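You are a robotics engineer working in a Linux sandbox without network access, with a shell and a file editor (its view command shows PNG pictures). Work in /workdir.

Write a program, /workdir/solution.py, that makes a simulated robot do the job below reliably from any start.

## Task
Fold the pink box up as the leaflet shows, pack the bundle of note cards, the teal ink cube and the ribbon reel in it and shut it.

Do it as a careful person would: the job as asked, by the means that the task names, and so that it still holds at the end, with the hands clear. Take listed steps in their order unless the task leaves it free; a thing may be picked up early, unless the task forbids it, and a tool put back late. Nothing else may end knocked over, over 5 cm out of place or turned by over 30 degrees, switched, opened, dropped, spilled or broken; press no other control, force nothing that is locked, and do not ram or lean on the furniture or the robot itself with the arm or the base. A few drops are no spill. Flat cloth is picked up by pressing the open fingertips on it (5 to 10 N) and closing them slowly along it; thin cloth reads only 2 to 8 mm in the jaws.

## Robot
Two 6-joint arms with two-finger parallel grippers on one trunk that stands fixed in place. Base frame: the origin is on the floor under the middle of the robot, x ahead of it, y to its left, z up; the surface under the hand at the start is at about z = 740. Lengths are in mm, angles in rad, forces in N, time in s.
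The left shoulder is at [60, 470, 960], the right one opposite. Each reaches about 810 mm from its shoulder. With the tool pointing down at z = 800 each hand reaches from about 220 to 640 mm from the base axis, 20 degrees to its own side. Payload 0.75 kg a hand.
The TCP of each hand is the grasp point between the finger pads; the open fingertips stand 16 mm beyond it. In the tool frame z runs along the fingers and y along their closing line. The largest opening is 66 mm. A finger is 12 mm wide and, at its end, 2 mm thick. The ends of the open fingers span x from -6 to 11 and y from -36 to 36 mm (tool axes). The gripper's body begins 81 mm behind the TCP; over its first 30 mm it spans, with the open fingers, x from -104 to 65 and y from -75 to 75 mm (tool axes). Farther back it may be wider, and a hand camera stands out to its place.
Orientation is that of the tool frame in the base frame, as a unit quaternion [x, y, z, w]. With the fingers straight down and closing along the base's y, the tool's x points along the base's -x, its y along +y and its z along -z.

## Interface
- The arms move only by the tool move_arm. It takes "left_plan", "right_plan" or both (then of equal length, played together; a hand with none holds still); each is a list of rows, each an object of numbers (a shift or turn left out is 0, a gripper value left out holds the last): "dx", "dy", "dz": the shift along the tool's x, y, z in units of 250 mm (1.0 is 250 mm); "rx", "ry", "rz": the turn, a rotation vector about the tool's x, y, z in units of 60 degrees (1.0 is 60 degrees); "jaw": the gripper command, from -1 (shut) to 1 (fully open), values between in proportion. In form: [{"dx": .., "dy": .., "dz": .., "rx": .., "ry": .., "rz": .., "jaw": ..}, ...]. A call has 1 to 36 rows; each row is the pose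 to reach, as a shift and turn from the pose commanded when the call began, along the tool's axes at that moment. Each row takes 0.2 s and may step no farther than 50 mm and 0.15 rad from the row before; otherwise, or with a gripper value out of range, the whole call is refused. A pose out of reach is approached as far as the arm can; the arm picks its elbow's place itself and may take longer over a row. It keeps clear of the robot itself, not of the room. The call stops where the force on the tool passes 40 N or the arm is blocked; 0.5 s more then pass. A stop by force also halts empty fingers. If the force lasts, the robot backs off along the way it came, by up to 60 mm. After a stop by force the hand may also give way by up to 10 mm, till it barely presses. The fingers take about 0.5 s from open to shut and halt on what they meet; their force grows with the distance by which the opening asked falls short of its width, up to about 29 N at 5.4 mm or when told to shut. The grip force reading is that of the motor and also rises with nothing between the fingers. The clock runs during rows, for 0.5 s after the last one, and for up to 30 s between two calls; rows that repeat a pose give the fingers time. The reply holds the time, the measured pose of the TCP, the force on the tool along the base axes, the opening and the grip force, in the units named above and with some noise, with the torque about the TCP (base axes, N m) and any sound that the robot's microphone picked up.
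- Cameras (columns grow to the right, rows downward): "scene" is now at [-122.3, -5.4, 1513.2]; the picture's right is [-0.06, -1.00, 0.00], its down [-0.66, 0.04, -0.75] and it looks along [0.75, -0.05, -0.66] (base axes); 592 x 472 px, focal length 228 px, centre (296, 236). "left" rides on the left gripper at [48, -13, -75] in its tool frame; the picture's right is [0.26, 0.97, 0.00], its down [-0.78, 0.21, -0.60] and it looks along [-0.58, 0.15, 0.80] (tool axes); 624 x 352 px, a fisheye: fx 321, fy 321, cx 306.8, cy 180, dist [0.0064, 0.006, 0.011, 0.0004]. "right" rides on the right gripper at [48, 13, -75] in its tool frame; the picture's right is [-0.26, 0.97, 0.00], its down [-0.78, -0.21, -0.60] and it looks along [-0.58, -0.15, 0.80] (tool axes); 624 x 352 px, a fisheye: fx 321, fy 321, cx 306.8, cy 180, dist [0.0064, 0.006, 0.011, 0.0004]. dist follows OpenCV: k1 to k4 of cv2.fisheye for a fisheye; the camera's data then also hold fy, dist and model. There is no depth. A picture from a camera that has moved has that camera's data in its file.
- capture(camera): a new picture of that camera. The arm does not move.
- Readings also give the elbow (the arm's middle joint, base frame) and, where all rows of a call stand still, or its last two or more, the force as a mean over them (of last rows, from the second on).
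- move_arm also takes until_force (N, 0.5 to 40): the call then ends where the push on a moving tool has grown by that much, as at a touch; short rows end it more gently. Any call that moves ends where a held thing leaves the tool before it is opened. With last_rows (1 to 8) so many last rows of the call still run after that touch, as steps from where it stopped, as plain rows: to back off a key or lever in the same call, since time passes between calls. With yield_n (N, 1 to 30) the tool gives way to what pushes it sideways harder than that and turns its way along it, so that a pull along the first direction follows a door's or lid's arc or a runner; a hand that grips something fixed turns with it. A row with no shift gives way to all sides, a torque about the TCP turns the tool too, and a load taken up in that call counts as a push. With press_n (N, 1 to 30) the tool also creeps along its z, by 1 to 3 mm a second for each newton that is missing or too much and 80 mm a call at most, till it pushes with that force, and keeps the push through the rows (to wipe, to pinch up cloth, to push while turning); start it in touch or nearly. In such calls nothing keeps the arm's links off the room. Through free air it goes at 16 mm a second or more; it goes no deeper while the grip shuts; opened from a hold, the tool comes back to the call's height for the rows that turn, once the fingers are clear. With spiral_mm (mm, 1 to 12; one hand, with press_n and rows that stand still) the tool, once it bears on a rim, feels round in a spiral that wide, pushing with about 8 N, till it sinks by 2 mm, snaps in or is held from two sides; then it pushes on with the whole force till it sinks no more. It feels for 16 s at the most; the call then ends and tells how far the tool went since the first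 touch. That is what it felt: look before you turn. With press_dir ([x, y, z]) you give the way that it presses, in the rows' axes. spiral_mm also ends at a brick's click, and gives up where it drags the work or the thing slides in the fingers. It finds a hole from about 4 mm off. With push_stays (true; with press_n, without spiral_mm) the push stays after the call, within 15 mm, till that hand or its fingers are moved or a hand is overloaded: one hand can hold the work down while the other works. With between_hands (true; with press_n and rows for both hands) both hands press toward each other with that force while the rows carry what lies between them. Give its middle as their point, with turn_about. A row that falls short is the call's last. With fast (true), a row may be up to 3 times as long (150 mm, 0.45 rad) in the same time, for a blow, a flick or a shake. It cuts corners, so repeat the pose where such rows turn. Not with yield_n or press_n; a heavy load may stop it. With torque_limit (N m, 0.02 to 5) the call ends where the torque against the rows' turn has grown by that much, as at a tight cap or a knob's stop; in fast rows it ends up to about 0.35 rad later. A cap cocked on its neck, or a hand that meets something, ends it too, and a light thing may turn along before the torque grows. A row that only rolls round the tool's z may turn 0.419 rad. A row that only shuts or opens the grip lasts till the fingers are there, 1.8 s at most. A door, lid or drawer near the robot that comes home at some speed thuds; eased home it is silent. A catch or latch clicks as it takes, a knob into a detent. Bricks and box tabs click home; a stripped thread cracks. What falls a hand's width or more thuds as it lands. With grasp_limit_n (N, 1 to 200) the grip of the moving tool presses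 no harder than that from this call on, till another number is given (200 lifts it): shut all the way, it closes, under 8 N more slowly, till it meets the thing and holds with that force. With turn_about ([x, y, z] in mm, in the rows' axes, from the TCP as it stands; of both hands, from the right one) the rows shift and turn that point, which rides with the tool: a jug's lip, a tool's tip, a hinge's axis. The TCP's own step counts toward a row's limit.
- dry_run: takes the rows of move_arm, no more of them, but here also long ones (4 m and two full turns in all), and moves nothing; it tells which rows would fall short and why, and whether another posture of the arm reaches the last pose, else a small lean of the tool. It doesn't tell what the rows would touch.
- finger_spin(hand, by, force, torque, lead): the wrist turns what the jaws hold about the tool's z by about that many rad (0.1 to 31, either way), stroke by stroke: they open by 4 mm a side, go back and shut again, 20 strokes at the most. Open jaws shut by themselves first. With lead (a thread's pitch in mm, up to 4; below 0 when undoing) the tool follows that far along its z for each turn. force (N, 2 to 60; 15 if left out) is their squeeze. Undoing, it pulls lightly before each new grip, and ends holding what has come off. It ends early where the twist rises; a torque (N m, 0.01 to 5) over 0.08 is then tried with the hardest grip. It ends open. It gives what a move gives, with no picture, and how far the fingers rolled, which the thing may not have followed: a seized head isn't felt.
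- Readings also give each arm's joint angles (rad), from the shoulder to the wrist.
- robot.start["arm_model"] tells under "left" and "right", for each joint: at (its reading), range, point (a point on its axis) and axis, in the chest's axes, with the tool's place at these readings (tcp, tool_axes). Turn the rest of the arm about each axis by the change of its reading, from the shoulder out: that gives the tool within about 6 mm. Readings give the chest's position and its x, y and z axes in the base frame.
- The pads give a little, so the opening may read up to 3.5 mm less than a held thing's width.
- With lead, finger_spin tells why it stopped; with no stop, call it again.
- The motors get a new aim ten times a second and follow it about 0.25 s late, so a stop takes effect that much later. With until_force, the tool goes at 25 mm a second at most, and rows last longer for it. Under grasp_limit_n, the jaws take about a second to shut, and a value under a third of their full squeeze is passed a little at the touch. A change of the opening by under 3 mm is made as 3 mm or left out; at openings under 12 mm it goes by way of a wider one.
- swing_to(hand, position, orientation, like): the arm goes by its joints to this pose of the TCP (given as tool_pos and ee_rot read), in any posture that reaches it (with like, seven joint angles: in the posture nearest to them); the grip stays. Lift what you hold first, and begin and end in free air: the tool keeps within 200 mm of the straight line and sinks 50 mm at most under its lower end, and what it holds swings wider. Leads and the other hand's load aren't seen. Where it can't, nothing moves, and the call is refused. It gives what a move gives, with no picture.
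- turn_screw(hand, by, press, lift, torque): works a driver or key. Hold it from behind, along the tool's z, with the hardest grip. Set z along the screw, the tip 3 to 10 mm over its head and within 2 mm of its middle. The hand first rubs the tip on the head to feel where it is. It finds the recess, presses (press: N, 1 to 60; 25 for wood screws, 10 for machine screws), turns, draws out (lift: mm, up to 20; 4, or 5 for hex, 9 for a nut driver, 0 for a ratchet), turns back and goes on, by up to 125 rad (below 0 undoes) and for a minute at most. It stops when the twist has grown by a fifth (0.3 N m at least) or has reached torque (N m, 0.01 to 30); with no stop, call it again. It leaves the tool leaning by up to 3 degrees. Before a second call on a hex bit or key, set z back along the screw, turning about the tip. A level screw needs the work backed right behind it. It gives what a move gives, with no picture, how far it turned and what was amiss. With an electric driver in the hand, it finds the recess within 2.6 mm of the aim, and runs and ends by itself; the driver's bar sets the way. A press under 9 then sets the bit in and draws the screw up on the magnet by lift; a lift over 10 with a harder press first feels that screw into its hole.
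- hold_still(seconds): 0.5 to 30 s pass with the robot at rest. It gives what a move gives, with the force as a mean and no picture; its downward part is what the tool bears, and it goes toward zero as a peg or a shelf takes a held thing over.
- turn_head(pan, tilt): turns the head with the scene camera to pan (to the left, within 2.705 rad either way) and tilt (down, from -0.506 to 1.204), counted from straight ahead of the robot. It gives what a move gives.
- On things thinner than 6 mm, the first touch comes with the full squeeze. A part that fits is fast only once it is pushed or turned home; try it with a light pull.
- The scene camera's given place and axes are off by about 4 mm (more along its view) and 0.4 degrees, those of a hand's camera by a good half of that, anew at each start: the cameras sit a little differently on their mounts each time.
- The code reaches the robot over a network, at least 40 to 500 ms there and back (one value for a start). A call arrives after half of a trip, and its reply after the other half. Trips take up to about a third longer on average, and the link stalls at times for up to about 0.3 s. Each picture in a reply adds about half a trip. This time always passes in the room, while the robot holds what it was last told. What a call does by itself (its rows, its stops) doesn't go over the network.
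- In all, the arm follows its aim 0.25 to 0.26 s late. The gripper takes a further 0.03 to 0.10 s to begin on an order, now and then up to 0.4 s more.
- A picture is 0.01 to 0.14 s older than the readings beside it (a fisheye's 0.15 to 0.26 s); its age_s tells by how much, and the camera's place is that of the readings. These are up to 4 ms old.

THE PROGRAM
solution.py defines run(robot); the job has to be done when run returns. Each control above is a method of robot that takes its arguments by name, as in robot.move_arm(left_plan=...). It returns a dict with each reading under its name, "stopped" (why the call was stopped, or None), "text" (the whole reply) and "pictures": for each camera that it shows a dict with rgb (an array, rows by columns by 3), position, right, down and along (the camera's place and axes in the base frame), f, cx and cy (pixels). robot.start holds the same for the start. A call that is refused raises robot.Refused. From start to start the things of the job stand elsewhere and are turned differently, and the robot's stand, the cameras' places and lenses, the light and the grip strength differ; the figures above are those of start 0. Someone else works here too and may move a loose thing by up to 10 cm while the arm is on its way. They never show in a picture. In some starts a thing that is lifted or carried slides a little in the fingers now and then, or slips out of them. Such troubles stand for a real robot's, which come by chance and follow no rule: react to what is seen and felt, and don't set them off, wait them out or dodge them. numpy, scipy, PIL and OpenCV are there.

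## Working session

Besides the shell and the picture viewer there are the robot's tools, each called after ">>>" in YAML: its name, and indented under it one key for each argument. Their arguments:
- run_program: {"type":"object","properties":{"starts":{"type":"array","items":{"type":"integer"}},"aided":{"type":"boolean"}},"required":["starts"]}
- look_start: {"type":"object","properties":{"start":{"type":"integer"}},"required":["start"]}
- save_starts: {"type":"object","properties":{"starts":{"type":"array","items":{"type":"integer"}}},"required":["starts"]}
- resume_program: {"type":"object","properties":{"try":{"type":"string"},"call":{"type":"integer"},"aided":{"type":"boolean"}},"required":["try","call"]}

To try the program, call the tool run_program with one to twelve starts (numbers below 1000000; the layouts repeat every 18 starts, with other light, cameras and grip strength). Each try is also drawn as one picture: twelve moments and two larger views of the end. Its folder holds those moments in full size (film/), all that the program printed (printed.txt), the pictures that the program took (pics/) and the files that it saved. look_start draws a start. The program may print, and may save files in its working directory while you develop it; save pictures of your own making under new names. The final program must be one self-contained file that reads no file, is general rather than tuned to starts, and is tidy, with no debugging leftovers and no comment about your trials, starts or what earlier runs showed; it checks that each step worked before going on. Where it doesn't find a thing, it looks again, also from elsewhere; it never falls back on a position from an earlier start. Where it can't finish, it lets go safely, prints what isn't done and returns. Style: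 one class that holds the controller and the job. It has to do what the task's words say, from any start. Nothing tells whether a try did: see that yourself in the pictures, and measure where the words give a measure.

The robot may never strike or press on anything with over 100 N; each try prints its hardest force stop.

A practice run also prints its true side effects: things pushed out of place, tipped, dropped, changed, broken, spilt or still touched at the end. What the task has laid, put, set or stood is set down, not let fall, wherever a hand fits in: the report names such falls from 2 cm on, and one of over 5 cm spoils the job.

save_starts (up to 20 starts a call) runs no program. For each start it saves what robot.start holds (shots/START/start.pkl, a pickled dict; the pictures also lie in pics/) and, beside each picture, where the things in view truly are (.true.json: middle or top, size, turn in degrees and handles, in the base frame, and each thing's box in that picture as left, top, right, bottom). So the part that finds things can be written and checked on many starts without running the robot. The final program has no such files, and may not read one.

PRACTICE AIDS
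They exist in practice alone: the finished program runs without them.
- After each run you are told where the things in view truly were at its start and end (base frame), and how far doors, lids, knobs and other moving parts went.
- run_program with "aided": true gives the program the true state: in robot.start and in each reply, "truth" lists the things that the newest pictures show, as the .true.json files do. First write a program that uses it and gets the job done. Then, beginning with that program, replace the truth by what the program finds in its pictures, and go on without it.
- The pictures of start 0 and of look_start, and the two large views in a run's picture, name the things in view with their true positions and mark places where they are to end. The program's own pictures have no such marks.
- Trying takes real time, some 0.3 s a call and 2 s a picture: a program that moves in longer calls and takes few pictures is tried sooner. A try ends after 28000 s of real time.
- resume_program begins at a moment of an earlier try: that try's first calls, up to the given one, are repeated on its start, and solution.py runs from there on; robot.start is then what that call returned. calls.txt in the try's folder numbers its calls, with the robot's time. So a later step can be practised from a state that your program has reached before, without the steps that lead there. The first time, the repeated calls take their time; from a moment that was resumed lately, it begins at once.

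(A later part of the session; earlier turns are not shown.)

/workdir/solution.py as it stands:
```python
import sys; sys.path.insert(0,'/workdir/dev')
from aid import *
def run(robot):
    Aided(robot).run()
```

```bash
cd /workdir; sed -n 830,1231p dev/packer.py
```

```text
        for _ in range(7):
            self.look(hand)
            if self.angle(crease) > enough:
                return
            axes, course = ways[int(lever * cos_sin(self.angle(crease))[1] > 4)]
            self.expect(crease, spring_back(course[-1][0]))
            self.stroke(hand, edge, inward, lever, axes, course)
        raise Trouble('the panel does not come up')

    def side(self, su):
        """Lifts a side and bends it far over, so that it springs back to upright."""
        crease = 'side', su
        if su > 0:
            hand, spot, edge, axes, v, lean = RIGHT, (-25, 62, tool(-28, 20, 150)), 35, tool(24, -8, -103), -18, 14
        else:
            hand, spot, edge, axes, v, lean = LEFT, (30, 25, tool(22, -20, -60)), 60, tool(-32, 12, -105), 68, -35

        def leg(angle):
            c, s = cos_sin(angle)
            if angle < 90:
                return (su * (91.5 + 53.5 * c + 1.5 * s), v, max(4, 53.5 * s - 14)), None, None, (-su * 3, 0, 0)
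            return (su * (91.5 + 41 * c + 1.5 * s), v, 1.5 + 41 * s - 1.5 * c), None, None, (-su * 5 * s, 0, 5 * c)

        self.settle(self.first_place)
        self.hold(OTHER[hand], *spot)
        if self.angle(crease) < 26:
            self.lift(hand, crease, (su * 145, edge), (-su, 0), 53.5,
                      [(axes, ((0, 2, 13), (20, 2.5, 12), (44, 2.5, 9))),
                       (axes, ((0, 3, 8), (40, 4, 7), (66, 4, 2)))], 26)
        axes = tool(lean, -su * 6, -90)
        self.outer(hand, axes, (su, 0, 0))
        for top in (156, 161, 166):
            rest = min(self.angle(crease), 70)
            self.travel(hand, (su * 152, v, leg(rest)[0][2]), axes, OPEN)
            self.expect(crease, 86)
            self.go(hand, *map(leg, range(int(rest), 137, 10)), step=6)
            for angle in range(141, top + 1, 5):
                self.go(hand, leg(angle), step=6)
            self.wait(6)
            u, _, z = self.tip(hand)
            rest = spring_back(np.degrees(np.arctan2(z - CARD / 2, su * u - 91.5)) + 1)
            self.go(hand, ((su * 70, v, 50), None, None, FREE), ((su * 100, v, 62),), ((su * 110, v, 85),))
            for sv in (1, -1):
                self.assume(('ear', su, sv), -10, 4)
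            self.look(hand)
            if abs(self.angle(crease) - rest) < 15:
                self.assume(crease, rest, 1.5)
            if self.angle(crease) > 84.5:
                return
        if self.angle(crease) < 78:
            raise Trouble('the side does not stay up')

    def ear(self, su, sv):
        """Pinches an ear and twists it far inward, so that it springs back to square."""
        crease = 'ear', su, sv

        def pose(swing):
            lean = 20 * (sv > 0) * np.clip(1 - swing / 75, 0, 1)
            tip = on_panel(crease, (su * 115.5, sv * 116, 0), {('side', su): 88, crease: swing})
            return tip, turn('y', su * 2) @ turn('z', su * sv * swing) @ tool(lean, 0, -90 * su * sv)

        self.settle(self.first_place)
        self.hold(LEFT, *((0, 115, tool(-28, 10, 90)) if sv < 0 else
                          (-50, 150, tool(-25, 20, 140)) if su > 0 else (70, 180, tool(-33, 0, 90))))
        rest = self.angle(crease)
        tip, axes = pose(rest)
        self.travel(RIGHT, tip + 60 * UP, axes, 40)
        self.look(RIGHT)
        self.go(RIGHT, pose(rest), step=10)
        self.grip(RIGHT, CARD, 8)
        self.expect(crease, rest)
        self.check_grip(RIGHT, 'ear')
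        self.go(RIGHT, *map(pose, np.linspace(rest + 10, 150, 11)))
        self.check_grip(RIGHT, 'ear')
        self.wait(6)
        self.go(RIGHT, *map(pose, (130, 110, 90)))
        self.unsure.clear()
        self.assume(crease, 88, 3)
        self.grip(RIGHT, 24)
        self.rise(RIGHT, 90)

    def front(self):
        """Lifts the front wall with the inner wall."""
        if self.angle('front') < 30:
            self.settle(self.first_place)
            self.hold(RIGHT, 0, -10, tool(22, 0, -90), 20)
            for crease in ('rim', 'inner'):
                self.assume(crease, 0, 2)
            self.lift(LEFT, 'front', (-10, 194), (0, -1), 112.4,
                      [(tool(-22, 10), ((0, 1, 8), (13, 4, 7), (24, 5, 6))),
                       (tool(-32, 10), ((0, 9, 3), (30, 15, 2), (85, 20, 2)))], 30)

    def roll(self):
        """Pushes the front wall up, rolls the inner wall over the ears and clicks its tabs into the floor."""
        u = -35

        def arc(angle, centre, radius):
            c, s = cos_sin(angle)
            return u, centre[0] + radius * c + 3 * s, centre[1] + radius * s - 2 * c

        if self.clicks >= 2:
            return
        self.settle(SECOND_PLACE)
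        self.hold(RIGHT, 20, -25, tool(22, -8, -90), 20)
        axes = tool(-18, 20)
        self.outer(LEFT, axes, (0, -1, 0))
        rest = self.angle('front')
        self.travel(LEFT, np.add(arc(rest, (81.6, 1.5), 100), (0, 20, 0)), axes, 58, over=130)
        self.look(LEFT)
        self.unsure |= {'front', 'rim', 'inner'}
        self.go(LEFT, *[(arc(angle, (81.6, 1.5), 100), None, None, (0, -2, 0))
                        for angle in np.linspace(rest, 90, 5)], step=8)
        self.go(LEFT, *[(arc(angle, (80, 56), 40), tool(-3, 20), None, (0, -2, -1))
                        for angle in (105, 120, 135, 150)], step=6)
        self.go(LEFT, *[((u, v, z), None, gap, (0, 1, -3))
                        for v, z, gap in ((46, 70, 52), (50, 60, 46), (52, 52, 40), (53, 44, 35))], step=4)
        self.go(LEFT, ((u, 51, 32),), ((u, 51, 20),), ((u, 52, 10),), step=4)
        self.go(LEFT, *[((u, v, z), tool(lean, 20), gap, -UP) for v, z, gap, lean in
                        ((56, 10, 30, -2), (61, 11, 24, 0), (66, 12, 18, 2), (70, 13, 14, 3))], step=4)
        self.finger[LEFT] = 0
        for lean in (6, 8, 10):
            self.grip(LEFT, 9, 20)
            self.go(LEFT, ((u, 78.5, 15), tool(3, 20), None, -.1 * UP), step=4)
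            self.grip(LEFT, 9, 8)
            for z, force in ((13, 5), (9, 10), (6, 15)):
                self.go(LEFT, ((u, 79.5, z), tool(lean, 20), None, -force * UP), step=2)
            self.press(LEFT, FREE)
            if self.clicks >= 2:
                break
        self.grip(LEFT, 24)
        for hand in HANDS:
            self.rise(hand, 80)
        if self.clicks < 2:
            raise Trouble('the tabs have not clicked home')
        self.unsure.clear()
        for crease, angle in (('front', 90), ('rim', 82), ('inner', 98), (('side', 1), 89), (('side', -1), 89)):
            self.assume(crease, angle, 1.5)
        self.look(LEFT)

    def clamp(self):
        """The left hand holds the tray by its front wall."""
        if not self.squeeze[LEFT]:
            self.settle(SECOND_PLACE, 18)
            self.park(RIGHT)
            self.take_wall(LEFT, (-35, 78, 35), tool(0, 20), 9)
            self.tip_tray(0)

    def tip_tray(self, angle):
        tilt = turn('x', -angle)
        self.go(LEFT, ((-35, 83, 0) + tilt @ (0, -5, 35), tilt @ tool(0, 20), None, -4 * UP), step=3)

    def swing_up(self):
        """The right hand's fingers, from under the lid's end, take the lid and the back wall up."""
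        _, v, z = self.tip(RIGHT)
        radius, start = np.hypot(v + 95, z - 25), np.degrees(np.arctan2(z - 25, -v - 95))
        self.go(RIGHT, *[((0, -95, 25) + turn('x', -start - (84 - start) * t) @ (0, (radius - 152) * slid - radius, 0),
                          tool(50)) for t, slid in zip(np.linspace(.1, 1, 8), np.linspace(0, 1, 8))], step=12)

    def back(self):
        """Tips the tray, so that the right hand gets under the lid, and folds the back wall up against the ears."""
        if self.angle('back') > 28:
            return
        self.clamp()
        self.outer(RIGHT, tool(55), (0, 1, 0))
        self.travel(RIGHT, (0, -365, 38), tool(55), 0, over=max(80, self.over_lid()))
        self.look()
        self.unsure |= {'back', 'lid'}
        self.tip_tray(16)
        self.shove(RIGHT, ((0, -315, 38),), ((0, -299, 38),), step=10)
        self.tip_tray(0)
        self.swing_up()
        self.go(RIGHT, ((0, -110, 60),), ((0, -108, 42),), step=12)
        self.expect('back', 40)
        self.expect('lid', 3)
        self.loosen(3, 'flap')
        self.shove(RIGHT, ((0, -86, 42), None, None, (0, 2, 0)))
        self.wait(5)
        self.go(RIGHT, ((0, -200, 42), None, None, FREE), ((0, -330, 70),), ((0, -345, 200),), step=15)
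        self.look()
        if self.angle('back') < 28:
            raise Trouble('the back wall has not come up')

    def twist(self, crease, grasp, swings, rest):
        """The right hand pinches a panel of the lid, bends it through swings and lets it go at rest."""
        def pose(swing, out=0, roll=None):
            tip, axes = grasp(swing)
            return tip - out * axes[:, 2], axes @ turn('z', way_round if roll is None else roll)

        self.clamp()
        self.finger[RIGHT] = 0
        start = self.angle(crease)
        way_round = max((0, 180), key=lambda roll: self.room(RIGHT, [
            pose(start, 130, roll), *[pose(swing, 0, roll) for swing in np.linspace(start, swings[-1], 10)]]))
        self.travel(RIGHT, *pose(start, 55), 40, over=self.over_lid())
        self.loosen(4, 'back', 'lid')
        self.look(RIGHT)
        self.go(RIGHT, pose(start, 40), pose(start), step=10)
        self.grip(RIGHT, CARD, 16)
        self.expect(crease, rest)
        self.check_grip(RIGHT, 'card')
        for begin, end in zip((start, *swings), swings):
            self.go(RIGHT, *map(pose, np.linspace(begin, end, 2 + int(abs(end - begin) / 12))[1:]))
        self.check_grip(RIGHT, 'card')
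        self.wait(6)
        self.go(RIGHT, *map(pose, np.linspace(swings[-1], rest, 5)[1:]))
        self.grip(RIGHT, 30)
        self.go(RIGHT, pose(rest, 90))
        self.loosen(8, 'back', 'lid')
        self.look(RIGHT)
        if self.angle(crease) < rest - 15:
            raise Trouble('the crease has not taken')

    def wing(self, su):
        def grasp(swing):
            rotation, shift = fold({**self.angles(), ('wing', su): swing})['wing', su]
            c, s = cos_sin(np.interp(swing, (70, 140), (0, 25)))
            z, y = rotation @ (-su * s, c, 0), -su * rotation[:, 2]
            return rotation @ (su * 122, -254, 0) + shift, np.array([np.cross(y, z), y, z]).T

        self.twist(('wing', su), grasp, (90, 130, 157), 90)

    def flap(self):
        def grasp(swing):
            back, lid = self.angle('back'), self.angle('lid')
            share = np.interp(swing, (0, 105), (1, 28 / (back + lid)))
            rotation, shift = fold({'back': back * share, 'lid': lid * share, 'flap': swing})['flap']
            y, z = rotation[:, 2], rotation[:, 1]
            return rotation @ (0, -311, 0) + shift, np.array([np.cross(y, z), y, z]).T

        self.twist('flap', grasp, (105,), 58)
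        self.let_go()

    # ------------------------------------------------------------------ packing

    def seek(self, name):
        for hand in HANDS:
            self.park(hand)
        self.look()
        for cam in self.lookouts(LEFT):
            found = self.spot(name, cam)
            if found:
                return found
        raise Trouble(f'the {name} is not to be seen')

    def grasp_for(self, name, middle, heading):
        """A point from which the left hand sees a thing, and its axes: it leans along the thing, never across it."""
        period = {CARDS: 180, CUBE: 90, REEL: 15}[name]
        headings = sorted(heading + np.arange(-180, 181, period), key=lambda angle: abs(angle + 20))
        for lean, angle in itertools.product((21, 28, 35, 42, 50), headings):
            view, axes = (*middle, 0) + turn('z', angle) @ (-50, 0, 85), turn('z', angle) @ tool(0, lean)
            if all(self.posture(LEFT, tip, axes) is not None for tip in (view, (*middle, -5), (*middle, 110))):
                return view, axes
        raise Trouble(f'the {name} is out of reach')

    def pack(self, name):
        """Takes one of the goods and sets it down on the floor of the box."""
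        width, _, place = GOODS[name]
        self.settle(SECOND_PLACE, 18)
        middle, heading = self.seek(name)
        if inside(middle):
            return
        for _ in range(4):
            self.travel(LEFT, *self.grasp_for(name, middle, heading), OPEN)
            found = self.spot(name, self.picture(LEFT), middle)
            if not found:
                raise Trouble(f'the {name} is gone')
            moved, (middle, heading) = np.linalg.norm(found[0] - middle), found
            if moved < 15:
                break
        self.go(LEFT, ((*middle, 40), self.grasp_for(name, middle, heading)[1]), step=15, dwell=2)
        ground = self.feel(LEFT, *middle, BOARD, force=3)
        if ground > BOARD + 10:
            raise Trouble(f'a finger has come down on the {name}')
        self.go(LEFT, ((*middle, ground + 2), None, None, FREE))
        below = self.tip(LEFT)[2] - ground
        self.grip(LEFT, width, 18)
        self.check_grip(LEFT, name, 10)
        self.travel(LEFT, (*place, WALL + 20), self.stretch(LEFT, place, tool(-21, 0, -90)), over=WALL + 20)
        self.check_grip(LEFT, name, 10)
        self.feel(LEFT, *place, CARD + below, force=3)
        self.press(LEFT, FREE)
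        self.grip(LEFT, min(self.opening(LEFT) + 9, OPEN))
        self.rise(LEFT, 90)
        if not inside(self.seek(name)[0]):
            raise Trouble(f'the {name} is not in the box')

    # ------------------------------------------------------------------ shutting

    def raise_lid(self):
        """The left hand is a stop for the tray. The right one stands the back wall up and tilts the lid over."""
        def on_lid(angle):
            return (0, -83, 55) + turn('x', -angle) @ (0, 0, 50)

        self.park(RIGHT)
        self.finger[LEFT] = 0
        self.travel(LEFT, (0, 100, 45), tool(-45, 0, 90), OPEN)
        self.look(LEFT)
        self.go(LEFT, ((0, 87, 45),), step=5)
        self.outer(RIGHT, tool(50), (0, 1, 0))
        _, v, z = self.place('lid', (0, -288.5))
        self.travel(RIGHT, (0, v - 27, z - 32), tool(50), 0, over=self.over_lid())
        self.unsure |= {'back', 'lid'}
        if v < -130:
            self.go(RIGHT, ((0, v + 12, z - 38),), step=12)
            self.swing_up()
        self.go(RIGHT, ((0, -108, 108), None, OPEN), step=12)
        self.shove(RIGHT, *[(on_lid(angle),) for angle in (0, 14, 28, 41)], (on_lid(52), tool(48)), step=4)
        self.wait(6)

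    def tuck(self):
        """The left hand brings the lid down by its flap and guides that in behind the front wall."""
        def on_flap(lid, flap):
            return on_panel('flap', (0, -320, -1.5), {'back': 88, 'lid': lid, 'flap': flap})

        axes = tool(-13, 18)
        self.go(LEFT, ((0, 130, 70),), step=10)
        self.travel(LEFT, (0, 130, 200), axes, OPEN, over=130)
        self.assume('back', 88, 2)
        self.assume('lid', 48)
        self.unsure.clear()
        try:
            self.look(LEFT)
        finally:
            self.unsure |= {'back', 'lid'}
        if self.angle('back') < 80 or self.angle('lid') < 30:
            raise Trouble('the lid does not lean over the tray')
        self.outer(LEFT, axes, (0, 1, 0))
        self.go(LEFT, (on_flap(min(38, self.angle('lid') - 8), 58),))
        course = (46, 58), (54, 61), (61, 68), (65, 82), (67, 95), (68, 108)
        self.shove(LEFT, *[(on_flap(*angles),) for angles in course], ((0, 63, 72),), ((0, 64, 61),))
        self.go(LEFT, ((0, 76, 66),), ((0, 80, 85),), ((0, 80, 125),), step=6)

    def shut(self):
        self.settle(SECOND_PLACE, 18)
        if self.angle('back') + self.angle('lid') < 155:
            self.loosen(3, 'back', 'lid')
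            self.assume('flap', 57, 3)
            self.raise_lid()
            self.tuck()
        self.finger[LEFT] = 0
        self.travel(LEFT, (0, 50, 120), tool(-25, 15), 0, over=120)
        self.shove(LEFT, *[((0, 50, WALL + z),) for z in (25, 12, 4)])
        for force in (2, 6, 10, 14):
            self.go(LEFT, ((0, 50, WALL + 1), None, None, -force * UP), step=2)
            if self.tip(LEFT)[2] < WALL + 2:
                break
        self.rise(RIGHT, 130)
        self.wait(8)
        self.expect('back', 88)
        self.expect('lid', 92)
        self.assume('flap', 88, 3)
        self.survey()
        if self.angle('back') + self.angle('lid') < 174:
            raise Trouble('the lid is not down')

    # ------------------------------------------------------------------ the job

    def let_go(self):
        """Sets down what a hand still carries, opens the fingers and takes both hands up."""
        for hand in HANDS:
            try:
                if self.squeeze[hand] and self.opening(hand) > 15:
                    u, v, z = self.tip(hand)
                    for aim in np.arange(z - 6, -6, -6):
                        self.go(hand, ((u, v, aim), None, None, -3 * UP), step=3)
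                        if self.tip(hand)[2] > aim + 4:
                            break
                if self.squeeze[hand]:
                    self.grip(hand, min(self.opening(hand) + 15, OPEN))
                self.rise(hand, 110)
            except Trouble as trouble:
                print(f'letting go: {trouble}')

    def run(self):
        steps = [('find the box', self.find), ('measure the arms', self.calibrate),
                 *[('fold up a side', self.side, su) for su in (1, -1)],
                 *[('turn in an ear', self.ear, su, sv) for sv in (-1, 1) for su in (1, -1)],
                 ('lift the front wall', self.front), ('roll in the inner wall', self.roll),
                 ('lift the back wall', self.back), *[('fold in a wing', self.wing, su) for su in (1, -1)],
                 ('fold in the flap', self.flap), *[(f'pack the {name}', self.pack, name) for name in GOODS],
                 ('shut the lid', self.shut)]
        for index, (title, step, *details) in enumerate(steps):
            if not self.attempt(title, step, details):
                print('Not done:', ', '.join(dict.fromkeys(title for title, *_ in steps[index:])))
                return
        print('The box is folded, packed and shut.')

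    def attempt(self, title, step, details):
        for again in range(TRIES):
            try:
                if again:
                    self.survey()
                step(*details)
                return True
            except (Trouble, self.robot.Refused) as trouble:
                print(f'{title}: {trouble}')
                self.let_go()
        return False


def run(robot):
    Packer(robot).run()
```

```bash
cd /workdir; cat dev/aid.py; awk '/=== STEP 8/,/=== STEP 9/' runs/083_start25/log.txt | cut -c1-260 | head -80
```

```text
"""Development harness: logs every move and look against the truth; can keep marks to resume from."""
import pickle,sys,traceback,os,time
from packer import *
import packer, lib
np.set_printoptions(precision=1,suppress=True,linewidth=200)
SHORT=dict(ls=('side',1),rs=('side',-1),lfe=('ear',1,1),rfe=('ear',-1,1),lbe=('ear',1,-1),rbe=('ear',-1,-1),fw='front',wt='rim',iw='inner',bw='back',l='lid',lf='flap',llw=('wing',1),rlw=('wing',-1))
FAKE=[]
I=lambda a:' '.join(f'{x:.0f}' for x in a)
class Tap:
    def __init__(s,robot):
        s.r=robot; s.start=dict(robot.start); s.n=0; s.ang={}; s.things={}; s.Refused=robot.Refused; s.note(robot.start); s.f=open('/dev/null' if FAKE else 'log.txt','w'); s.fresh=set()
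        if 'arm_model' not in s.start: s.start['arm_model']=pickle.load(open('/workdir/shots/0/start.pkl','rb'))['arm_model']
    def say(s,*a): print(s.n,*a,file=s.f,flush=True)
    def note(s,o):
        if 'truth' in o:
            T=lib.truth(o); s.things.update(T); s.ang.update({''.join(w[0] for w in k.split()):v['now'] for k,v in T.items() if 'now' in v})
            if 'lid' in T and 'back wall' not in T and 'pink box' in T:
                b=T['pink box']; p=(np.array(T['lid']['centre'])-(*b['centre'][:2],740))@turn('z',b['yaw']-180); a=np.radians(np.arange(0,100,.5)); l=np.radians(s.ang['l'])
                s.ang['bw']=np.degrees(a[np.hypot(-81.6-53.2*np.cos(a)-76.85*np.cos(a+l)-p[1],1.5+53.2*np.sin(a)+76.85*np.sin(a+l)-p[2]).argmin()])
    def __getattr__(s,name):
        def call(**k):
            o=getattr(s.r,name)(**k); s.n+=1; s.note(o)
            if name!='capture':
                for l in o['text'].split('\n'):
                    if not l.startswith(('left_','right_','chest','head','t:','right joints','left joints','stops so')): s.say('!!',l[:170])
            return o
        return call
def where():
    st=[x for x in traceback.extract_stack() if x.filename.endswith('packer.py') and x.name not in('run','attempt','go','move','press','play','<listcomp>')]
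    return '>'.join(x.name for x in st[:-1])+f'>{st[-1].name}:{st[-1].lineno}' if st else ''
class Aided(Packer):
    KEEP='state cover unsure command gap finger push lead aim reading squeeze first_place clicks'.split()
    def __init__(s,robot,skip=0,stop=99,cheat=False):
        super().__init__(Tap(robot)); s.told={}; s.skip=skip; s.stop=stop; s.index=-1; s.cheat=cheat; s.looks=[]; s.cams=[]
    def truth(s):
        b=s.robot.things.get('pink box')
        return b and np.array([*b['centre'][:2],np.radians(b['yaw']%360-180)])
    def tell(s,tag,*hs):
        b=s.robot.things.get('pink box'); B=s.box_frame()[1]; new={k:v for k,v in s.robot.ang.items() if abs(v-s.told.get(k,0))>1.4}; s.told.update(new)
        s.robot.say(tag,*[f"| {h[0]} {I(s.tip(h))} e {I(s.tip(h)-s.tip_pose(h,s.aim[h],s.gap[h])[0])} F {I(s.reading[h+'_wrist_force']@B)} g{s.opening(h):.1f}" for h in hs],'|',b and f"{I(b['centre'][:2])} {b['yaw']%360-180:.0f}"+f" t{b['tilt']}"*(b['tilt']>0),' '.join(f'{k}={v:.0f}' for k,v in new.items()))
    def move(s,step=20,dwell=1,**routes):
        try: super().move(step,dwell,**routes)
        finally: s.tell(where(),*routes)
    def wait(s,t): super().wait(t); s.tell(where()+' wait')
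    def grip(s,h,*a): super().grip(h,*a); s.tell(where()+' grip',h)
    def picture(s,name):
        cam=super().picture(name); s.cams.append({k:v for k,v in cam.items() if k in('name','q','position','right','down','along','f','fy','cx','cy','dist','model','rgb')}); s.fits=getattr(s,'fits',''); return cam
    def fit(s,cam,**k):
        ok=super().fit(cam,**k); s.fits+=f" {cam['name'][0]}{'' if ok else '!'}{s.shown[4]}/{s.shown[2].sum()}"; return ok
    def errors(s):
        if s.truth() is None: return ''
        A=s.angles(); e=(s.state[BOX]-s.truth())*(1,1,57.3)
        return f"err {e} "+' '.join(f"{k}={A[n]:.0f}/{s.robot.ang[k]:.0f}" for k,n in SHORT.items() if k in s.robot.ang and abs(A[n]-s.robot.ang[k])>3.5)
    def look(s,*hs):
        s.cams=[]; s.fits=''; before=(s.state.copy(),s.cover.copy(),set(s.unsure))
        try: super().look(*hs)
        finally:
            s.robot.say(where(),'LOOK',s.fits,s.errors())
            pickle.dump(dict(cams=s.cams,before=before,after=s.state,ang=dict(s.robot.ang),box=s.truth(),where=where()),open(f'look_{s.robot.n:03d}.pkl','wb'))
    def survey(s):
        s.fits=''
        try: super().survey()
        finally: s.robot.say(where(),'SURVEY',s.fits,s.errors())
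    def land(s,h,u,v,height=0,force=5):
        a=s.state.copy(); z=super().land(h,u,v,height,force); s.robot.say(f'LAND {s.clearance(h,a)-height:.1f}'); return z
    def spot(s,name,cam,near=None):
        r=super().spot(name,cam,near); o,B=s.box_frame(); t=s.robot.things.get(name)
        s.robot.say('SPOT',name,cam['name'],f'{s.info:.2f}',r and f'{r[0]} {r[1]}',t and f"true {((t['centre']-o)@B)} {(t['yaw']-s.state[2]*57.3)%180-90:.0f} t{t['tilt']}"); return r
    def attempt(s,title,step,details):
        s.index+=1
        if s.index<s.skip: return True
        if s.index>=s.stop: return False
        d={k:getattr(s,k) for k in s.KEEP}; d['reading']={k:v for k,v in s.reading.items() if k!='pictures'}
        if not FAKE: pickle.dump((d,s.robot.n,s.robot.ang,s.robot.things),open(f'mark_{s.index}.pkl','wb'))
        s.robot.say('=== STEP',s.index,title,details); ok=super().attempt(title,step,details)
        s.robot.say('--- END',s.index,ok,f"t={s.reading['t']:.0f}",' '.join(f'{k}={v:.0f}' for k,v in s.robot.ang.items() if abs(v)>2)); return ok
    def let_go(s):
        if sys.exc_info()[1]: s.robot.say('TROUBLE',sys.exc_info()[1])
        super().let_go()
    def load(s,run,index):
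        d,s.robot.n,s.robot.ang,s.robot.things=pickle.load(open(f'/workdir/runs/{run}/mark_{index}.pkl','rb')); s.skip=index
        for k,v in d.items(): setattr(s,k,v)
        s.robot.note(s.robot.start); return s
265 === STEP 8 lift the front wall []
266 front>hold>park>travel>rise:458 | l 70 187 110 e 0 2 -0 F 3 -2 -1 g0.0 | 405 -193 -2 
267 front>hold>park>travel:472 | l -134 582 208 e 1 -1 -2 F -1 1 -4 g0.0 | 405 -193 -2 
268 front>hold>travel:472 | r 2 -8 82 e 2 2 2 F 2 3 -2 g0.0 | 405 -193 -2 
269 front>hold:795 LOOK  s253/257 err [3.8 5.7 0.1] 
270 front>hold>land>feel:486 | r 1 -9 17 e 1 1 4 F 1 1 -1 g0.0 | 405 -193 -2 
271 front>hold>land>feel:489 | r 0 -10 5 e 0 0 2 F 1 -2 11 g0.0 | 405 -192 -2 
271 LAND 0.1
272 front>hold:796 | r -0 -10 5 e -0 -0 -0 F 9 5 5 g0.0 | 405 -193 -2 
273 front>lift>travel:472 | l -10 207 58 e 0 1 -2 F -6 9 -4 g65.6 | 404 -193 -2 
275 front>lift:831 LOOK  s244/250 l59/60 err [4.5 5.8 0.3] 
276 front>lift>stroke:811 | l -9 203 28 e 1 -3 3 F -6 8 -2 g65.6 | 404 -193 -2 
277 front>lift>stroke>land>feel:486 | l -9 202 14 e 1 -1 4 F -7 9 -1 g65.6 | 404 -193 -2 
278 front>lift>stroke>land>feel:489 | l -11 202 1 e -1 -1 2 F -5 6 12 g66.0 | 404 -194 -2 
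278 LAND -0.0
279 front>lift>stroke:813 | r -1 -11 5 e -1 -1 -0 F 2 -3 16 g0.0 | 404 -194 -2 
280 front>lift>stroke:814 | l -11 193 1 e -1 0 -0 F -10 17 6 g65.8 | 404 -194 -2 
281 front>lift>stroke:815 | l -13 191 2 e -3 -2 1 F 1 7 0 g66.0 | 404 -194 -2 
282 front>lift>stroke:818 | l -13 191 4 e -3 -2 1 F 4 3 -7 g66.0 | 404 -194 -2 fw=1
283 front>lift>stroke:818 | l -13 191 5 e -3 -2 -1 F -1 11 -8 g66.0 | 404 -194 -2 
284 front>lift>stroke:818 | l -14 170 57 e -4 -10 12 F -2 6 -7 g65.6 | 404 -194 -3 
285 front>lift>stroke:819 wait | 404 -194 -3 
286 front>lift>stroke:820 | r -1 -12 5 e -1 -2 -0 F 3 1 14 g0.0 | 404 -194 -3 
287 front>lift>stroke:821 | l -12 204 61 e -2 -2 -0 F 4 -5 -3 g65.6 | 404 -194 -3 
289 front>lift:831 LOOK  s244/249 l58/58 err [4.  5.9 1.1] 
290 front>lift>stroke:811 | l -12 205 26 e -2 -1 1 F -9 10 -1 g65.6 | 404 -194 -3 
291 front>lift>stroke>land>feel:486 | l -9 204 11 e 1 1 1 F -5 6 -1 g65.6 | 404 -194 -3 
292 front>lift>stroke>land>feel:489 | l -9 203 1 e 1 -0 2 F -9 13 8 g66.0 | 404 -194 -3 
292 LAND -0.1
293 front>lift>stroke:813 | r -0 -11 5 e -1 -2 -0 F 0 -4 16 g0.0 | 404 -194 -3 
294 front>lift>stroke:814 | l -9 193 1 e 1 -0 0 F -12 18 8 g66.0 | 404 -194 -3 
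295 front>lift>stroke:815 | l -10 192 2 e 0 -1 0 F -8 15 -0 g66.0 | 404 -194 -3 
296 front>lift>stroke:818 | l -10 192 3 e 0 -1 -1 F -2 8 -8 g66.0 | 404 -194 -3 
297 front>lift>stroke:818 | l -10 191 5 e 0 -1 -0 F -1 8 -9 g66.0 | 404 -194 -3 
298 front>lift>stroke:818 | l -13 172 52 e -3 -8 7 F -2 2 -8 g65.6 | 404 -194 -3 
299 front>lift>stroke:819 wait | 404 -194 -3 
300 front>lift>stroke:820 | r -0 -11 5 e -1 -2 -0 F 2 1 13 g0.0 | 404 -194 -3 
301 front>lift>stroke:821 | l -11 205 57 e -1 -1 0 F 3 -4 -1 g65.6 | 404 -194 -3 
303 front>lift:831 LOOK  s243/247 l56/56 err [4.5 5.9 1. ] 
304 front>lift>stroke:811 | l -10 207 24 e -0 1 -1 F -9 10 -1 g65.6 | 404 -194 -3 
305 front>lift>stroke>land>feel:486 | l -9 203 10 e 1 -0 -0 F 2 -2 -3 g65.6 | 404 -194 -3 
306 front>lift>stroke>land>feel:489 | l -10 203 1 e -0 0 2 F -1 2 12 g65.8 | 404 -194 -3 
306 LAND -0.0
307 front>lift>stroke:813 | r -1 -11 5 e -1 -2 -0 F 2 -4 14 g0.0 | 404 -194 -3 
308 front>lift>stroke:814 | l -11 193 1 e -1 0 0 F -12 17 5 g65.8 | 404 -194 -3 
309 front>lift>stroke:815 | l -12 191 2 e -2 -2 0 F 7 -3 2 g66.0 | 404 -194 -3 
310 front>lift>stroke:818 | l -12 191 2 e -2 -1 -1 F 1 6 -8 g66.0 | 404 -194 -3 
311 front>lift>stroke:818 | l -12 191 3 e -2 -1 -2 F -2 10 -8 g66.0 | 404 -194 -3 
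312 front>lift>stroke:818 | l -14 171 52 e -4 -9 7 F -0 3 -7 g65.6 | 404 -194 -3 
313 front>lift>stroke:819 wait | 404 -194 -3 
314 front>lift>stroke:820 | r -1 -10 5 e -1 -1 0 F -4 -2 11 g0.0 | 404 -194 -3 
315 front>lift>stroke:821 | l -10 206 56 e 0 0 -1 F -3 2 -2 g65.6 | 404 -194 -3 
317 front>lift:831 LOOK  s245/250 l55/55 err [4.3 5.8 0.9] 
318 front>lift>stroke:811 | l -10 207 24 e -0 1 -1 F -7 8 -2 g65.6 | 404 -194 -3 
319 front>lift>stroke>land>feel:486 | l -10 204 10 e -0 1 0 F -6 7 -2 g65.6 | 404 -194 -3 
320 front>lift>stroke>land>feel:489 | l -9 202 2 e 1 -1 2 F -2 4 9 g66.0 | 404 -194 -3 
320 LAND 0.1
321 front>lift>stroke:813 | r -1 -10 5 e -1 -2 -0 F 5 -3 16 g0.0 | 404 -194 -3 
322 front>lift>stroke:814 | l -12 193 1 e -2 0 -0 F -10 16 6 g65.8 | 404 -194 -3 
323 front>lift>stroke:815 | l -13 191 2 e -3 -2 0 F 1 6 1 g66.0 | 404 -194 -3 
324 front>lift>stroke:818 | l -13 192 3 e -3 -1 -0 F 6 0 -6 g66.0 | 404 -194 -3 
325 front>lift>stroke:818 | l -13 191 4 e -3 -1 -1 F 4 4 -8 g66.0 | 404 -194 -3 
326 front>lift>stroke:818 | l -14 169 53 e -4 -10 8 F -2 3 -8 g65.6 | 404 -194 -3 
327 front>lift>stroke:819 wait | 404 -194 -3 
328 front>lift>stroke:820 | r -1 -11 5 e -1 -2 -0 F -2 -0 13 g0.0 | 404 -194 -3 
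329 front>lift>stroke:821 | l -10 204 61 e 0 -2 2 F 3 -4 -2 g65.6 | 404 -194 -3 
331 front>lift:831 LOOK  s243/248 l60/61 err [4.1 5.6 0.8] 
332 front>lift>stroke:811 | l -10 206 26 e 0 -0 1 F -6 6 -2 g65.6 | 404 -194 -3 
333 front>lift>stroke>land>feel:486 | l -11 202 12 e -1 -1 2 F -8 10 -0 g65.6 | 404 -194 -3 
334 front>lift>stroke>land>feel:489 | l -10 201 1 e 0 -2 2 F -14 17 9 g65.8 | 404 -194 -3 
334 LAND -0.2
335 front>lift>stroke:813 | r -0 -10 5 e -1 -2 -0 F 1 -5 17 g0.0 | 404 -194 -3 
336 front>lift>stroke:814 | l -10 193 2 e 0 -0 0 F -11 16 4 g65.8 | 404 -194 -3 
337 front>lift>stroke:815 | l -10 191 2 e -0 -2 0 F 10 -7 1 g66.0 | 404 -194 -3 
338 front>lift>stroke:818 | l -10 191 3 e -0 -1 -0 F 1 8 -8 g66.0 | 404 -194 -3 
339 front>lift>stroke:818 | l -10 191 5 e 0 -1 -0 F 12 -7 -8 g66.0 | 404 -194 -3 
340 front>lift>stroke:818 | l -14 171 54 e -4 -8 9 F -1 2 -8 g65.6 | 404 -194 -3 
341 front>lift>stroke:819 wait | 404 -194 -3 
342 front>lift>stroke:820 | r -0 -10 5 e -1 -1 -0 F -2 -1 14 g0.0 | 404 -194 -3 
343 front>lift>stroke:821 | l -10 205 59 e 0 -1 -0 F -1 -1 -1 g65.6 | 404 -194 -3 
```

```bash
cd /workdir; grep -v '#D$' dev/packer.py > solution.py; python3 -m pyflakes solution.py 2>/dev/null; python3 -c "import solution"; awk 'length>120{print FILENAME": "FNR": "length}' solution.py; ls runs | sed 's/.*start//' | sort -n | uniq | tr '\n' ' '
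```

```text
solution.py: 566: 124
0 1 2 3 4 5 6 7 10 12 13 15 17 19 22 25 26 27 28 29 32 34 
```

>>> run_program:
  starts: [108,109,110,111,112,113,114,115,116,117,118,119]

```text
start 108: the program ran to its end; ended at 1265 s after 511 calls; force stops 0; side effects: none; picture: runs/084_start108/film.png
truly, at the start (base frame, mm): pink box middle [361.0, -77.0, 741.0], turned 179.0 degrees; bundle of note cards middle [596.0, 139.0, 757.0], turned -103.0 degrees; pink box inside top [361.0, -78.0, 743.0], turned 179.0 degrees; teal ink cube middle [506.0, 160.0, 757.0], turned -103.0 degrees; ribbon reel middle [432.0, 177.0, 757.0], turned -103.0 degrees; pink box right side middle [243.0, -75.0, 741.0], turned to -0.0 degrees (shut 90.0, open 0.0); pink box back wall middle [360.0, -185.0, 741.0], turned to -0.0 degrees (shut 90.0, open 0.0); pink box front wall middle [363.0, 32.0, 741.0], turned to -0.0 degrees (shut 90.0, open 0.0); pink box left side middle [479.0, -78.0, 741.0], turned to -0.0 degrees (shut 90.0, open 0.0); pink box right back ear middle [242.0, -183.0, 741.0], turned to 0.0 degrees (shut 90.0, open 0.0); pink box wall top middle [363.0, 62.0, 741.0], turned to -0.0 degrees (shut 90.0, open 0.0); pink box right front ear middle [245.0, 32.0, 741.0], turned to -0.0 degrees (shut 90.0, open 0.0); pink box inner wall middle [363.0, 91.0, 741.0], turned to -0.0 degrees (shut 90.0, open 0.0); pink box left back ear middle [478.0, -185.0, 741.0], turned to 0.0 degrees (shut 90.0, open 0.0); pink box left front ear middle [481.0, 30.0, 741.0], turned to -0.0 degrees (shut 90.0, open 0.0); pink box lid middle [359.0, -288.0, 741.0], turned to 0.0 degrees (shut 90.0, open 0.0)
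truly, at the end (base frame, mm): pink box middle [350.0, -92.0, 741.0], turned 179.0 degrees; bundle of note cards middle [380.0, -81.0, 751.0], turned -179.0 degrees; teal ink cube middle [313.0, -60.0, 751.0], turned 177.0 degrees; folded yellow t-shirt middle [431.0, 411.0, 792.0], turned -90.0 degrees; folded yellow t-shirt middle [437.0, 405.0, 771.0], turned -89.0 degrees; folded yellow t-shirt middle [440.0, 410.0, 750.0], turned -91.0 degrees; teal letter peg middle [457.0, -767.0, 762.0], turned -90.0 degrees; pink box back wall middle [349.0, -174.0, 768.0], turned to 87.7 degrees (shut 90.0, open 0.0); purple letter peg middle [523.0, -767.0, 762.0], turned -90.0 degrees; order board middle [521.0, 156.0, 744.0], turned -103.0 degrees; brown letter peg middle [457.0, -807.0, 762.0], turned -90.0 degrees; yellow letter peg middle [523.0, -807.0, 762.0], turned -90.0 degrees; pink box lid middle [350.0, -99.0, 792.0], turned to 94.1 degrees (shut 90.0, open 0.0); red letter peg middle [457.0, -847.0, 762.0], turned -90.0 degrees; pink box leaflet middle [764.0, -375.0, 873.0], turned -76.0 degrees; pink box wall top middle [350.0, -13.0, 795.0], turned to 79.7 degrees (shut 90.0, open 0.0)
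truly, parts that move: pink box right side turns from 90 (shut) to 0 (open) degrees: -0 at the start, -0 to 146.5 on the way, 89.6 at the end; pink box back wall turns from 90 (shut) to 0 (open) degrees: -0 at the start, -0.6 to 90.5 on the way, 87.7 at the end; pink box front wall turns from 90 (shut) to 0 (open) degrees: -0 at the start, -1 to 90.8 on the way, 89.6 at the end; pink box left side turns from 90 (shut) to 0 (open) degrees: -0 at the start, -0 to 143.7 on the way, 89.6 at the end; pink box right back ear turns from 90 (shut) to 0 (open) degrees: 0 at the start, -27.9 to 147.1 on the way, 89.8 at the end; pink box wall top turns from 90 (shut) to 0 (open) degrees: -0 at the start, -0.2 to 97.4 on the way, 79.7 at the end; pink box right front ear turns from 90 (shut) to 0 (open) degrees: -0 at the start, -27.9 to 148.6 on the way, 89.6 at the end; pink box inner wall turns from 90 (shut) to 0 (open) degrees: -0 at the start, -1.4 to 109 on the way, 99.5 at the end
The box is folded, packed and shut.

start 109: the program ran to its end; ended at 1240 s after 532 calls; force stops 0; side effects: none; picture: runs/084_start109/film.png
truly, at the start (base frame, mm): pink box middle [363.0, -120.0, 741.0], turned -170.0 degrees; bundle of note cards middle [412.0, 209.0, 757.0], turned 92.0 degrees; pink box inside top [364.0, -122.0, 743.0], turned -170.0 degrees; teal ink cube middle [504.0, 212.0, 757.0], turned 92.0 degrees; ribbon reel middle [580.0, 215.0, 757.0], turned 92.0 degrees; pink box front wall middle [344.0, -14.0, 741.0], turned to -0.0 degrees (shut 90.0, open 0.0); pink box wall top middle [339.0, 16.0, 741.0], turned to -0.0 degrees (shut 90.0, open 0.0); pink box right side middle [247.0, -141.0, 741.0], turned to 0.0 degrees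 (shut 90.0, open 0.0); pink box right front ear middle [228.0, -36.0, 741.0], turned to -0.0 degrees (shut 90.0, open 0.0); pink box inner wall middle [334.0, 44.0, 741.0], turned to -0.0 degrees (shut 90.0, open 0.0); pink box left side middle [480.0, -99.0, 741.0], turned to 0.0 degrees (shut 90.0, open 0.0); pink box back wall middle [383.0, -227.0, 741.0], turned to -0.0 degrees (shut 90.0, open 0.0); pink box left front ear middle [460.0, 6.0, 741.0], turned to -0.0 degrees (shut 90.0, open 0.0); pink box right back ear middle [266.0, -247.0, 741.0], turned to 0.0 degrees (shut 90.0, open 0.0); pink box left back ear middle [499.0, -205.0, 741.0], turned to 0.0 degrees (shut 90.0, open 0.0); order board middle [490.0, 211.0, 744.0], turned 92.0 degrees
truly, at the end (base frame, mm): pink box middle [348.0, -80.0, 741.0], turned 179.0 degrees; bundle of note cards middle [380.0, -68.0, 751.0], turned 0.0 degrees; teal ink cube middle [315.0, -49.0, 751.0], turned -2.0 degrees; folded yellow t-shirt middle [381.0, 411.0, 792.0], turned -90.0 degrees; folded yellow t-shirt middle [387.0, 405.0, 771.0], turned -89.0 degrees; folded yellow t-shirt middle [390.0, 409.0, 750.0], turned -91.0 degrees; pink box leaflet middle [662.0, -402.0, 873.0], turned -105.0 degrees; order board middle [490.0, 212.0, 744.0], turned 92.0 degrees; teal letter peg middle [407.0, -767.0, 762.0], turned -90.0 degrees; purple letter peg middle [473.0, -767.0, 762.0], turned -90.0 degrees; brown letter peg middle [407.0, -807.0, 762.0], turned -90.0 degrees; yellow letter peg middle [473.0, -807.0, 762.0], turned -90.0 degrees; red letter peg middle [407.0, -847.0, 762.0], turned -90.0 degrees; pink box lid middle [348.0, -87.0, 792.0], turned to 94.1 degrees (shut 90.0, open 0.0); pink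 box wall top middle [349.0, -2.0, 795.0], turned to 80.3 degrees (shut 90.0, open 0.0); grey letter peg middle [473.0, -847.0, 762.0], turned -90.0 degrees
truly, parts that move: pink box front wall turns from 90 (shut) to 0 (open) degrees: -0 at the start, -3.1 to 90.7 on the way, 89.5 at the end; pink box wall top turns from 90 (shut) to 0 (open) degrees: -0 at the start, -0.7 to 97.1 on the way, 80.3 at the end; pink box right side turns from 90 (shut) to 0 (open) degrees: 0 at the start, 0 to 145.3 on the way, 89.6 at the end; pink box right front ear turns from 90 (shut) to 0 (open) degrees: -0 at the start, -24.9 to 146.7 on the way, 89.6 at the end; pink box inner wall turns from 90 (shut) to 0 (open) degrees: -0 at the start, -1.5 to 109 on the way, 98.8 at the end; pink box left side turns from 90 (shut) to 0 (open) degrees: 0 at the start, 0 to 142.9 on the way, 89.6 at the end; pink box back wall turns from 90 (shut) to 0 (open) degrees: -0 at the start, -0.6 to 90.5 on the way, 87.8 at the end; pink box left front ear turns from 90 (shut) to 0 (open) degrees: -0 at the start, -18 to 144.8 on the way, 89.6 at the end
The box is folded, packed and shut.

start 110: the program ran to its end; ended at 1321 s after 539 calls; force stops 0; side effects: none; picture: runs/084_start110/film.png
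truly, at the start (base frame, mm): pink box middle [440.0, -148.0, 741.0], turned 170.0 degrees; bundle of note cards middle [336.0, 123.0, 757.0], turned 89.0 degrees; pink box inside top [440.0, -150.0, 743.0], turned 170.0 degrees; teal ink cube middle [428.0, 122.0, 757.0], turned 89.0 degrees; ribbon reel middle [504.0, 122.0, 757.0], turned 89.0 degrees; pink box back wall middle [421.0, -255.0, 741.0], turned to -0.0 degrees (shut 90.0, open 0.0); pink box right back ear middle [305.0, -233.0, 741.0], turned to 0.0 degrees (shut 90.0, open 0.0); pink box lid middle [403.0, -356.0, 741.0], turned to 0.0 degrees (shut 90.0, open 0.0); order board middle [414.0, 123.0, 744.0], turned 89.0 degrees; pink box left back ear middle [538.0, -275.0, 741.0], turned to 0.0 degrees (shut 90.0, open 0.0); pink box right side middle [324.0, -127.0, 741.0], turned to 0.0 degrees (shut 90.0, open 0.0); pink box right lid wing middle [297.0, -341.0, 741.0], turned to 0.0 degrees (shut 90.0, open 0.0); pink box left side middle [557.0, -169.0, 741.0], turned to 0.0 degrees (shut 90.0, open 0.0); pink box left lid wing middle [509.0, -378.0, 741.0], turned to 0.0 degrees (shut 90.0, open 0.0); pink box right front ear middle [343.0, -22.0, 741.0], turned to -0.0 degrees (shut 90.0, open 0.0); pink box inner wall middle [470.0, 17.0, 741.0], turned to -0.0 degrees (shut 90.0, open 0.0)
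truly, at the end (base frame, mm): pink box middle [351.0, -78.0, 741.0], turned 179.0 degrees; bundle of note cards middle [383.0, -65.0, 751.0], turned 1.0 degrees; teal ink cube middle [317.0, -45.0, 751.0], turned -5.0 degrees; folded yellow t-shirt middle [431.0, 361.0, 792.0], turned -90.0 degrees; folded yellow t-shirt middle [437.0, 355.0, 771.0], turned -89.0 degrees; folded yellow t-shirt middle [440.0, 359.0, 750.0], turned -91.0 degrees; order board middle [414.0, 122.0, 744.0], turned 90.0 degrees; pink box back wall middle [350.0, -160.0, 768.0], turned to 87.7 degrees (shut 90.0, open 0.0); pink box leaflet middle [736.0, -402.0, 873.0], turned -95.0 degrees; teal letter peg middle [457.0, -817.0, 762.0], turned -90.0 degrees; purple letter peg middle [523.0, -817.0, 762.0], turned -90.0 degrees; pink box lid middle [351.0, -85.0, 793.0], turned to 93.3 degrees (shut 90.0, open 0.0); pink box wall top middle [353.0, 1.0, 795.0], turned to 80.0 degrees (shut 90.0, open 0.0); pink box right front ear middle [290.0, 2.0, 768.0], turned to 89.6 degrees (shut 90.0, open 0.0); brown letter peg middle [457.0, -857.0, 762.0], turned -90.0 degrees; pink box front wall middle [353.0, 4.0, 768.0], turned to 89.6 degrees (shut 90.0, open 0.0)
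truly, parts that move: pink box back wall turns from 90 (shut) to 0 (open) degrees: -0 at the start, -0.7 to 90.5 on the way, 87.7 at the end; pink box right back ear turns from 90 (shut) to 0 (open) degrees: 0 at the start, -27.9 to 146.8 on the way, 89.5 at the end; pink box lid turns from 90 (shut) to 0 (open) degrees: 0 at the start, -5.5 to 93.3 on the way, 93.3 at the end; pink box left back ear turns from 90 (shut) to 0 (open) degrees: 0 at the start, -22.5 to 147.3 on the way, 89.7 at the end; pink box right side turns from 90 (shut) to 0 (open) degrees: 0 at the start, 0 to 146.9 on the way, 89.4 at the end; pink box right lid wing turns from 90 (shut) to 0 (open) degrees: 0 at the start, -0.3 to 151 on the way, 88.8 at the end; pink box left side turns from 90 (shut) to 0 (open) degrees: 0 at the start, 0 to 144.4 on the way, 89.4 at the end; pink box left lid wing turns from 90 (shut) to 0 (open) degrees: 0 at the start, 0 to 151.8 on the way, 89.2 at the end
pack the ribbon reel: the ribbon reel is not in the left hand
The box is folded, packed and shut.

start 111: the program ran to its end; ended at 1186 s after 490 calls; force stops 0; side effects: none; picture: runs/084_start111/film.png
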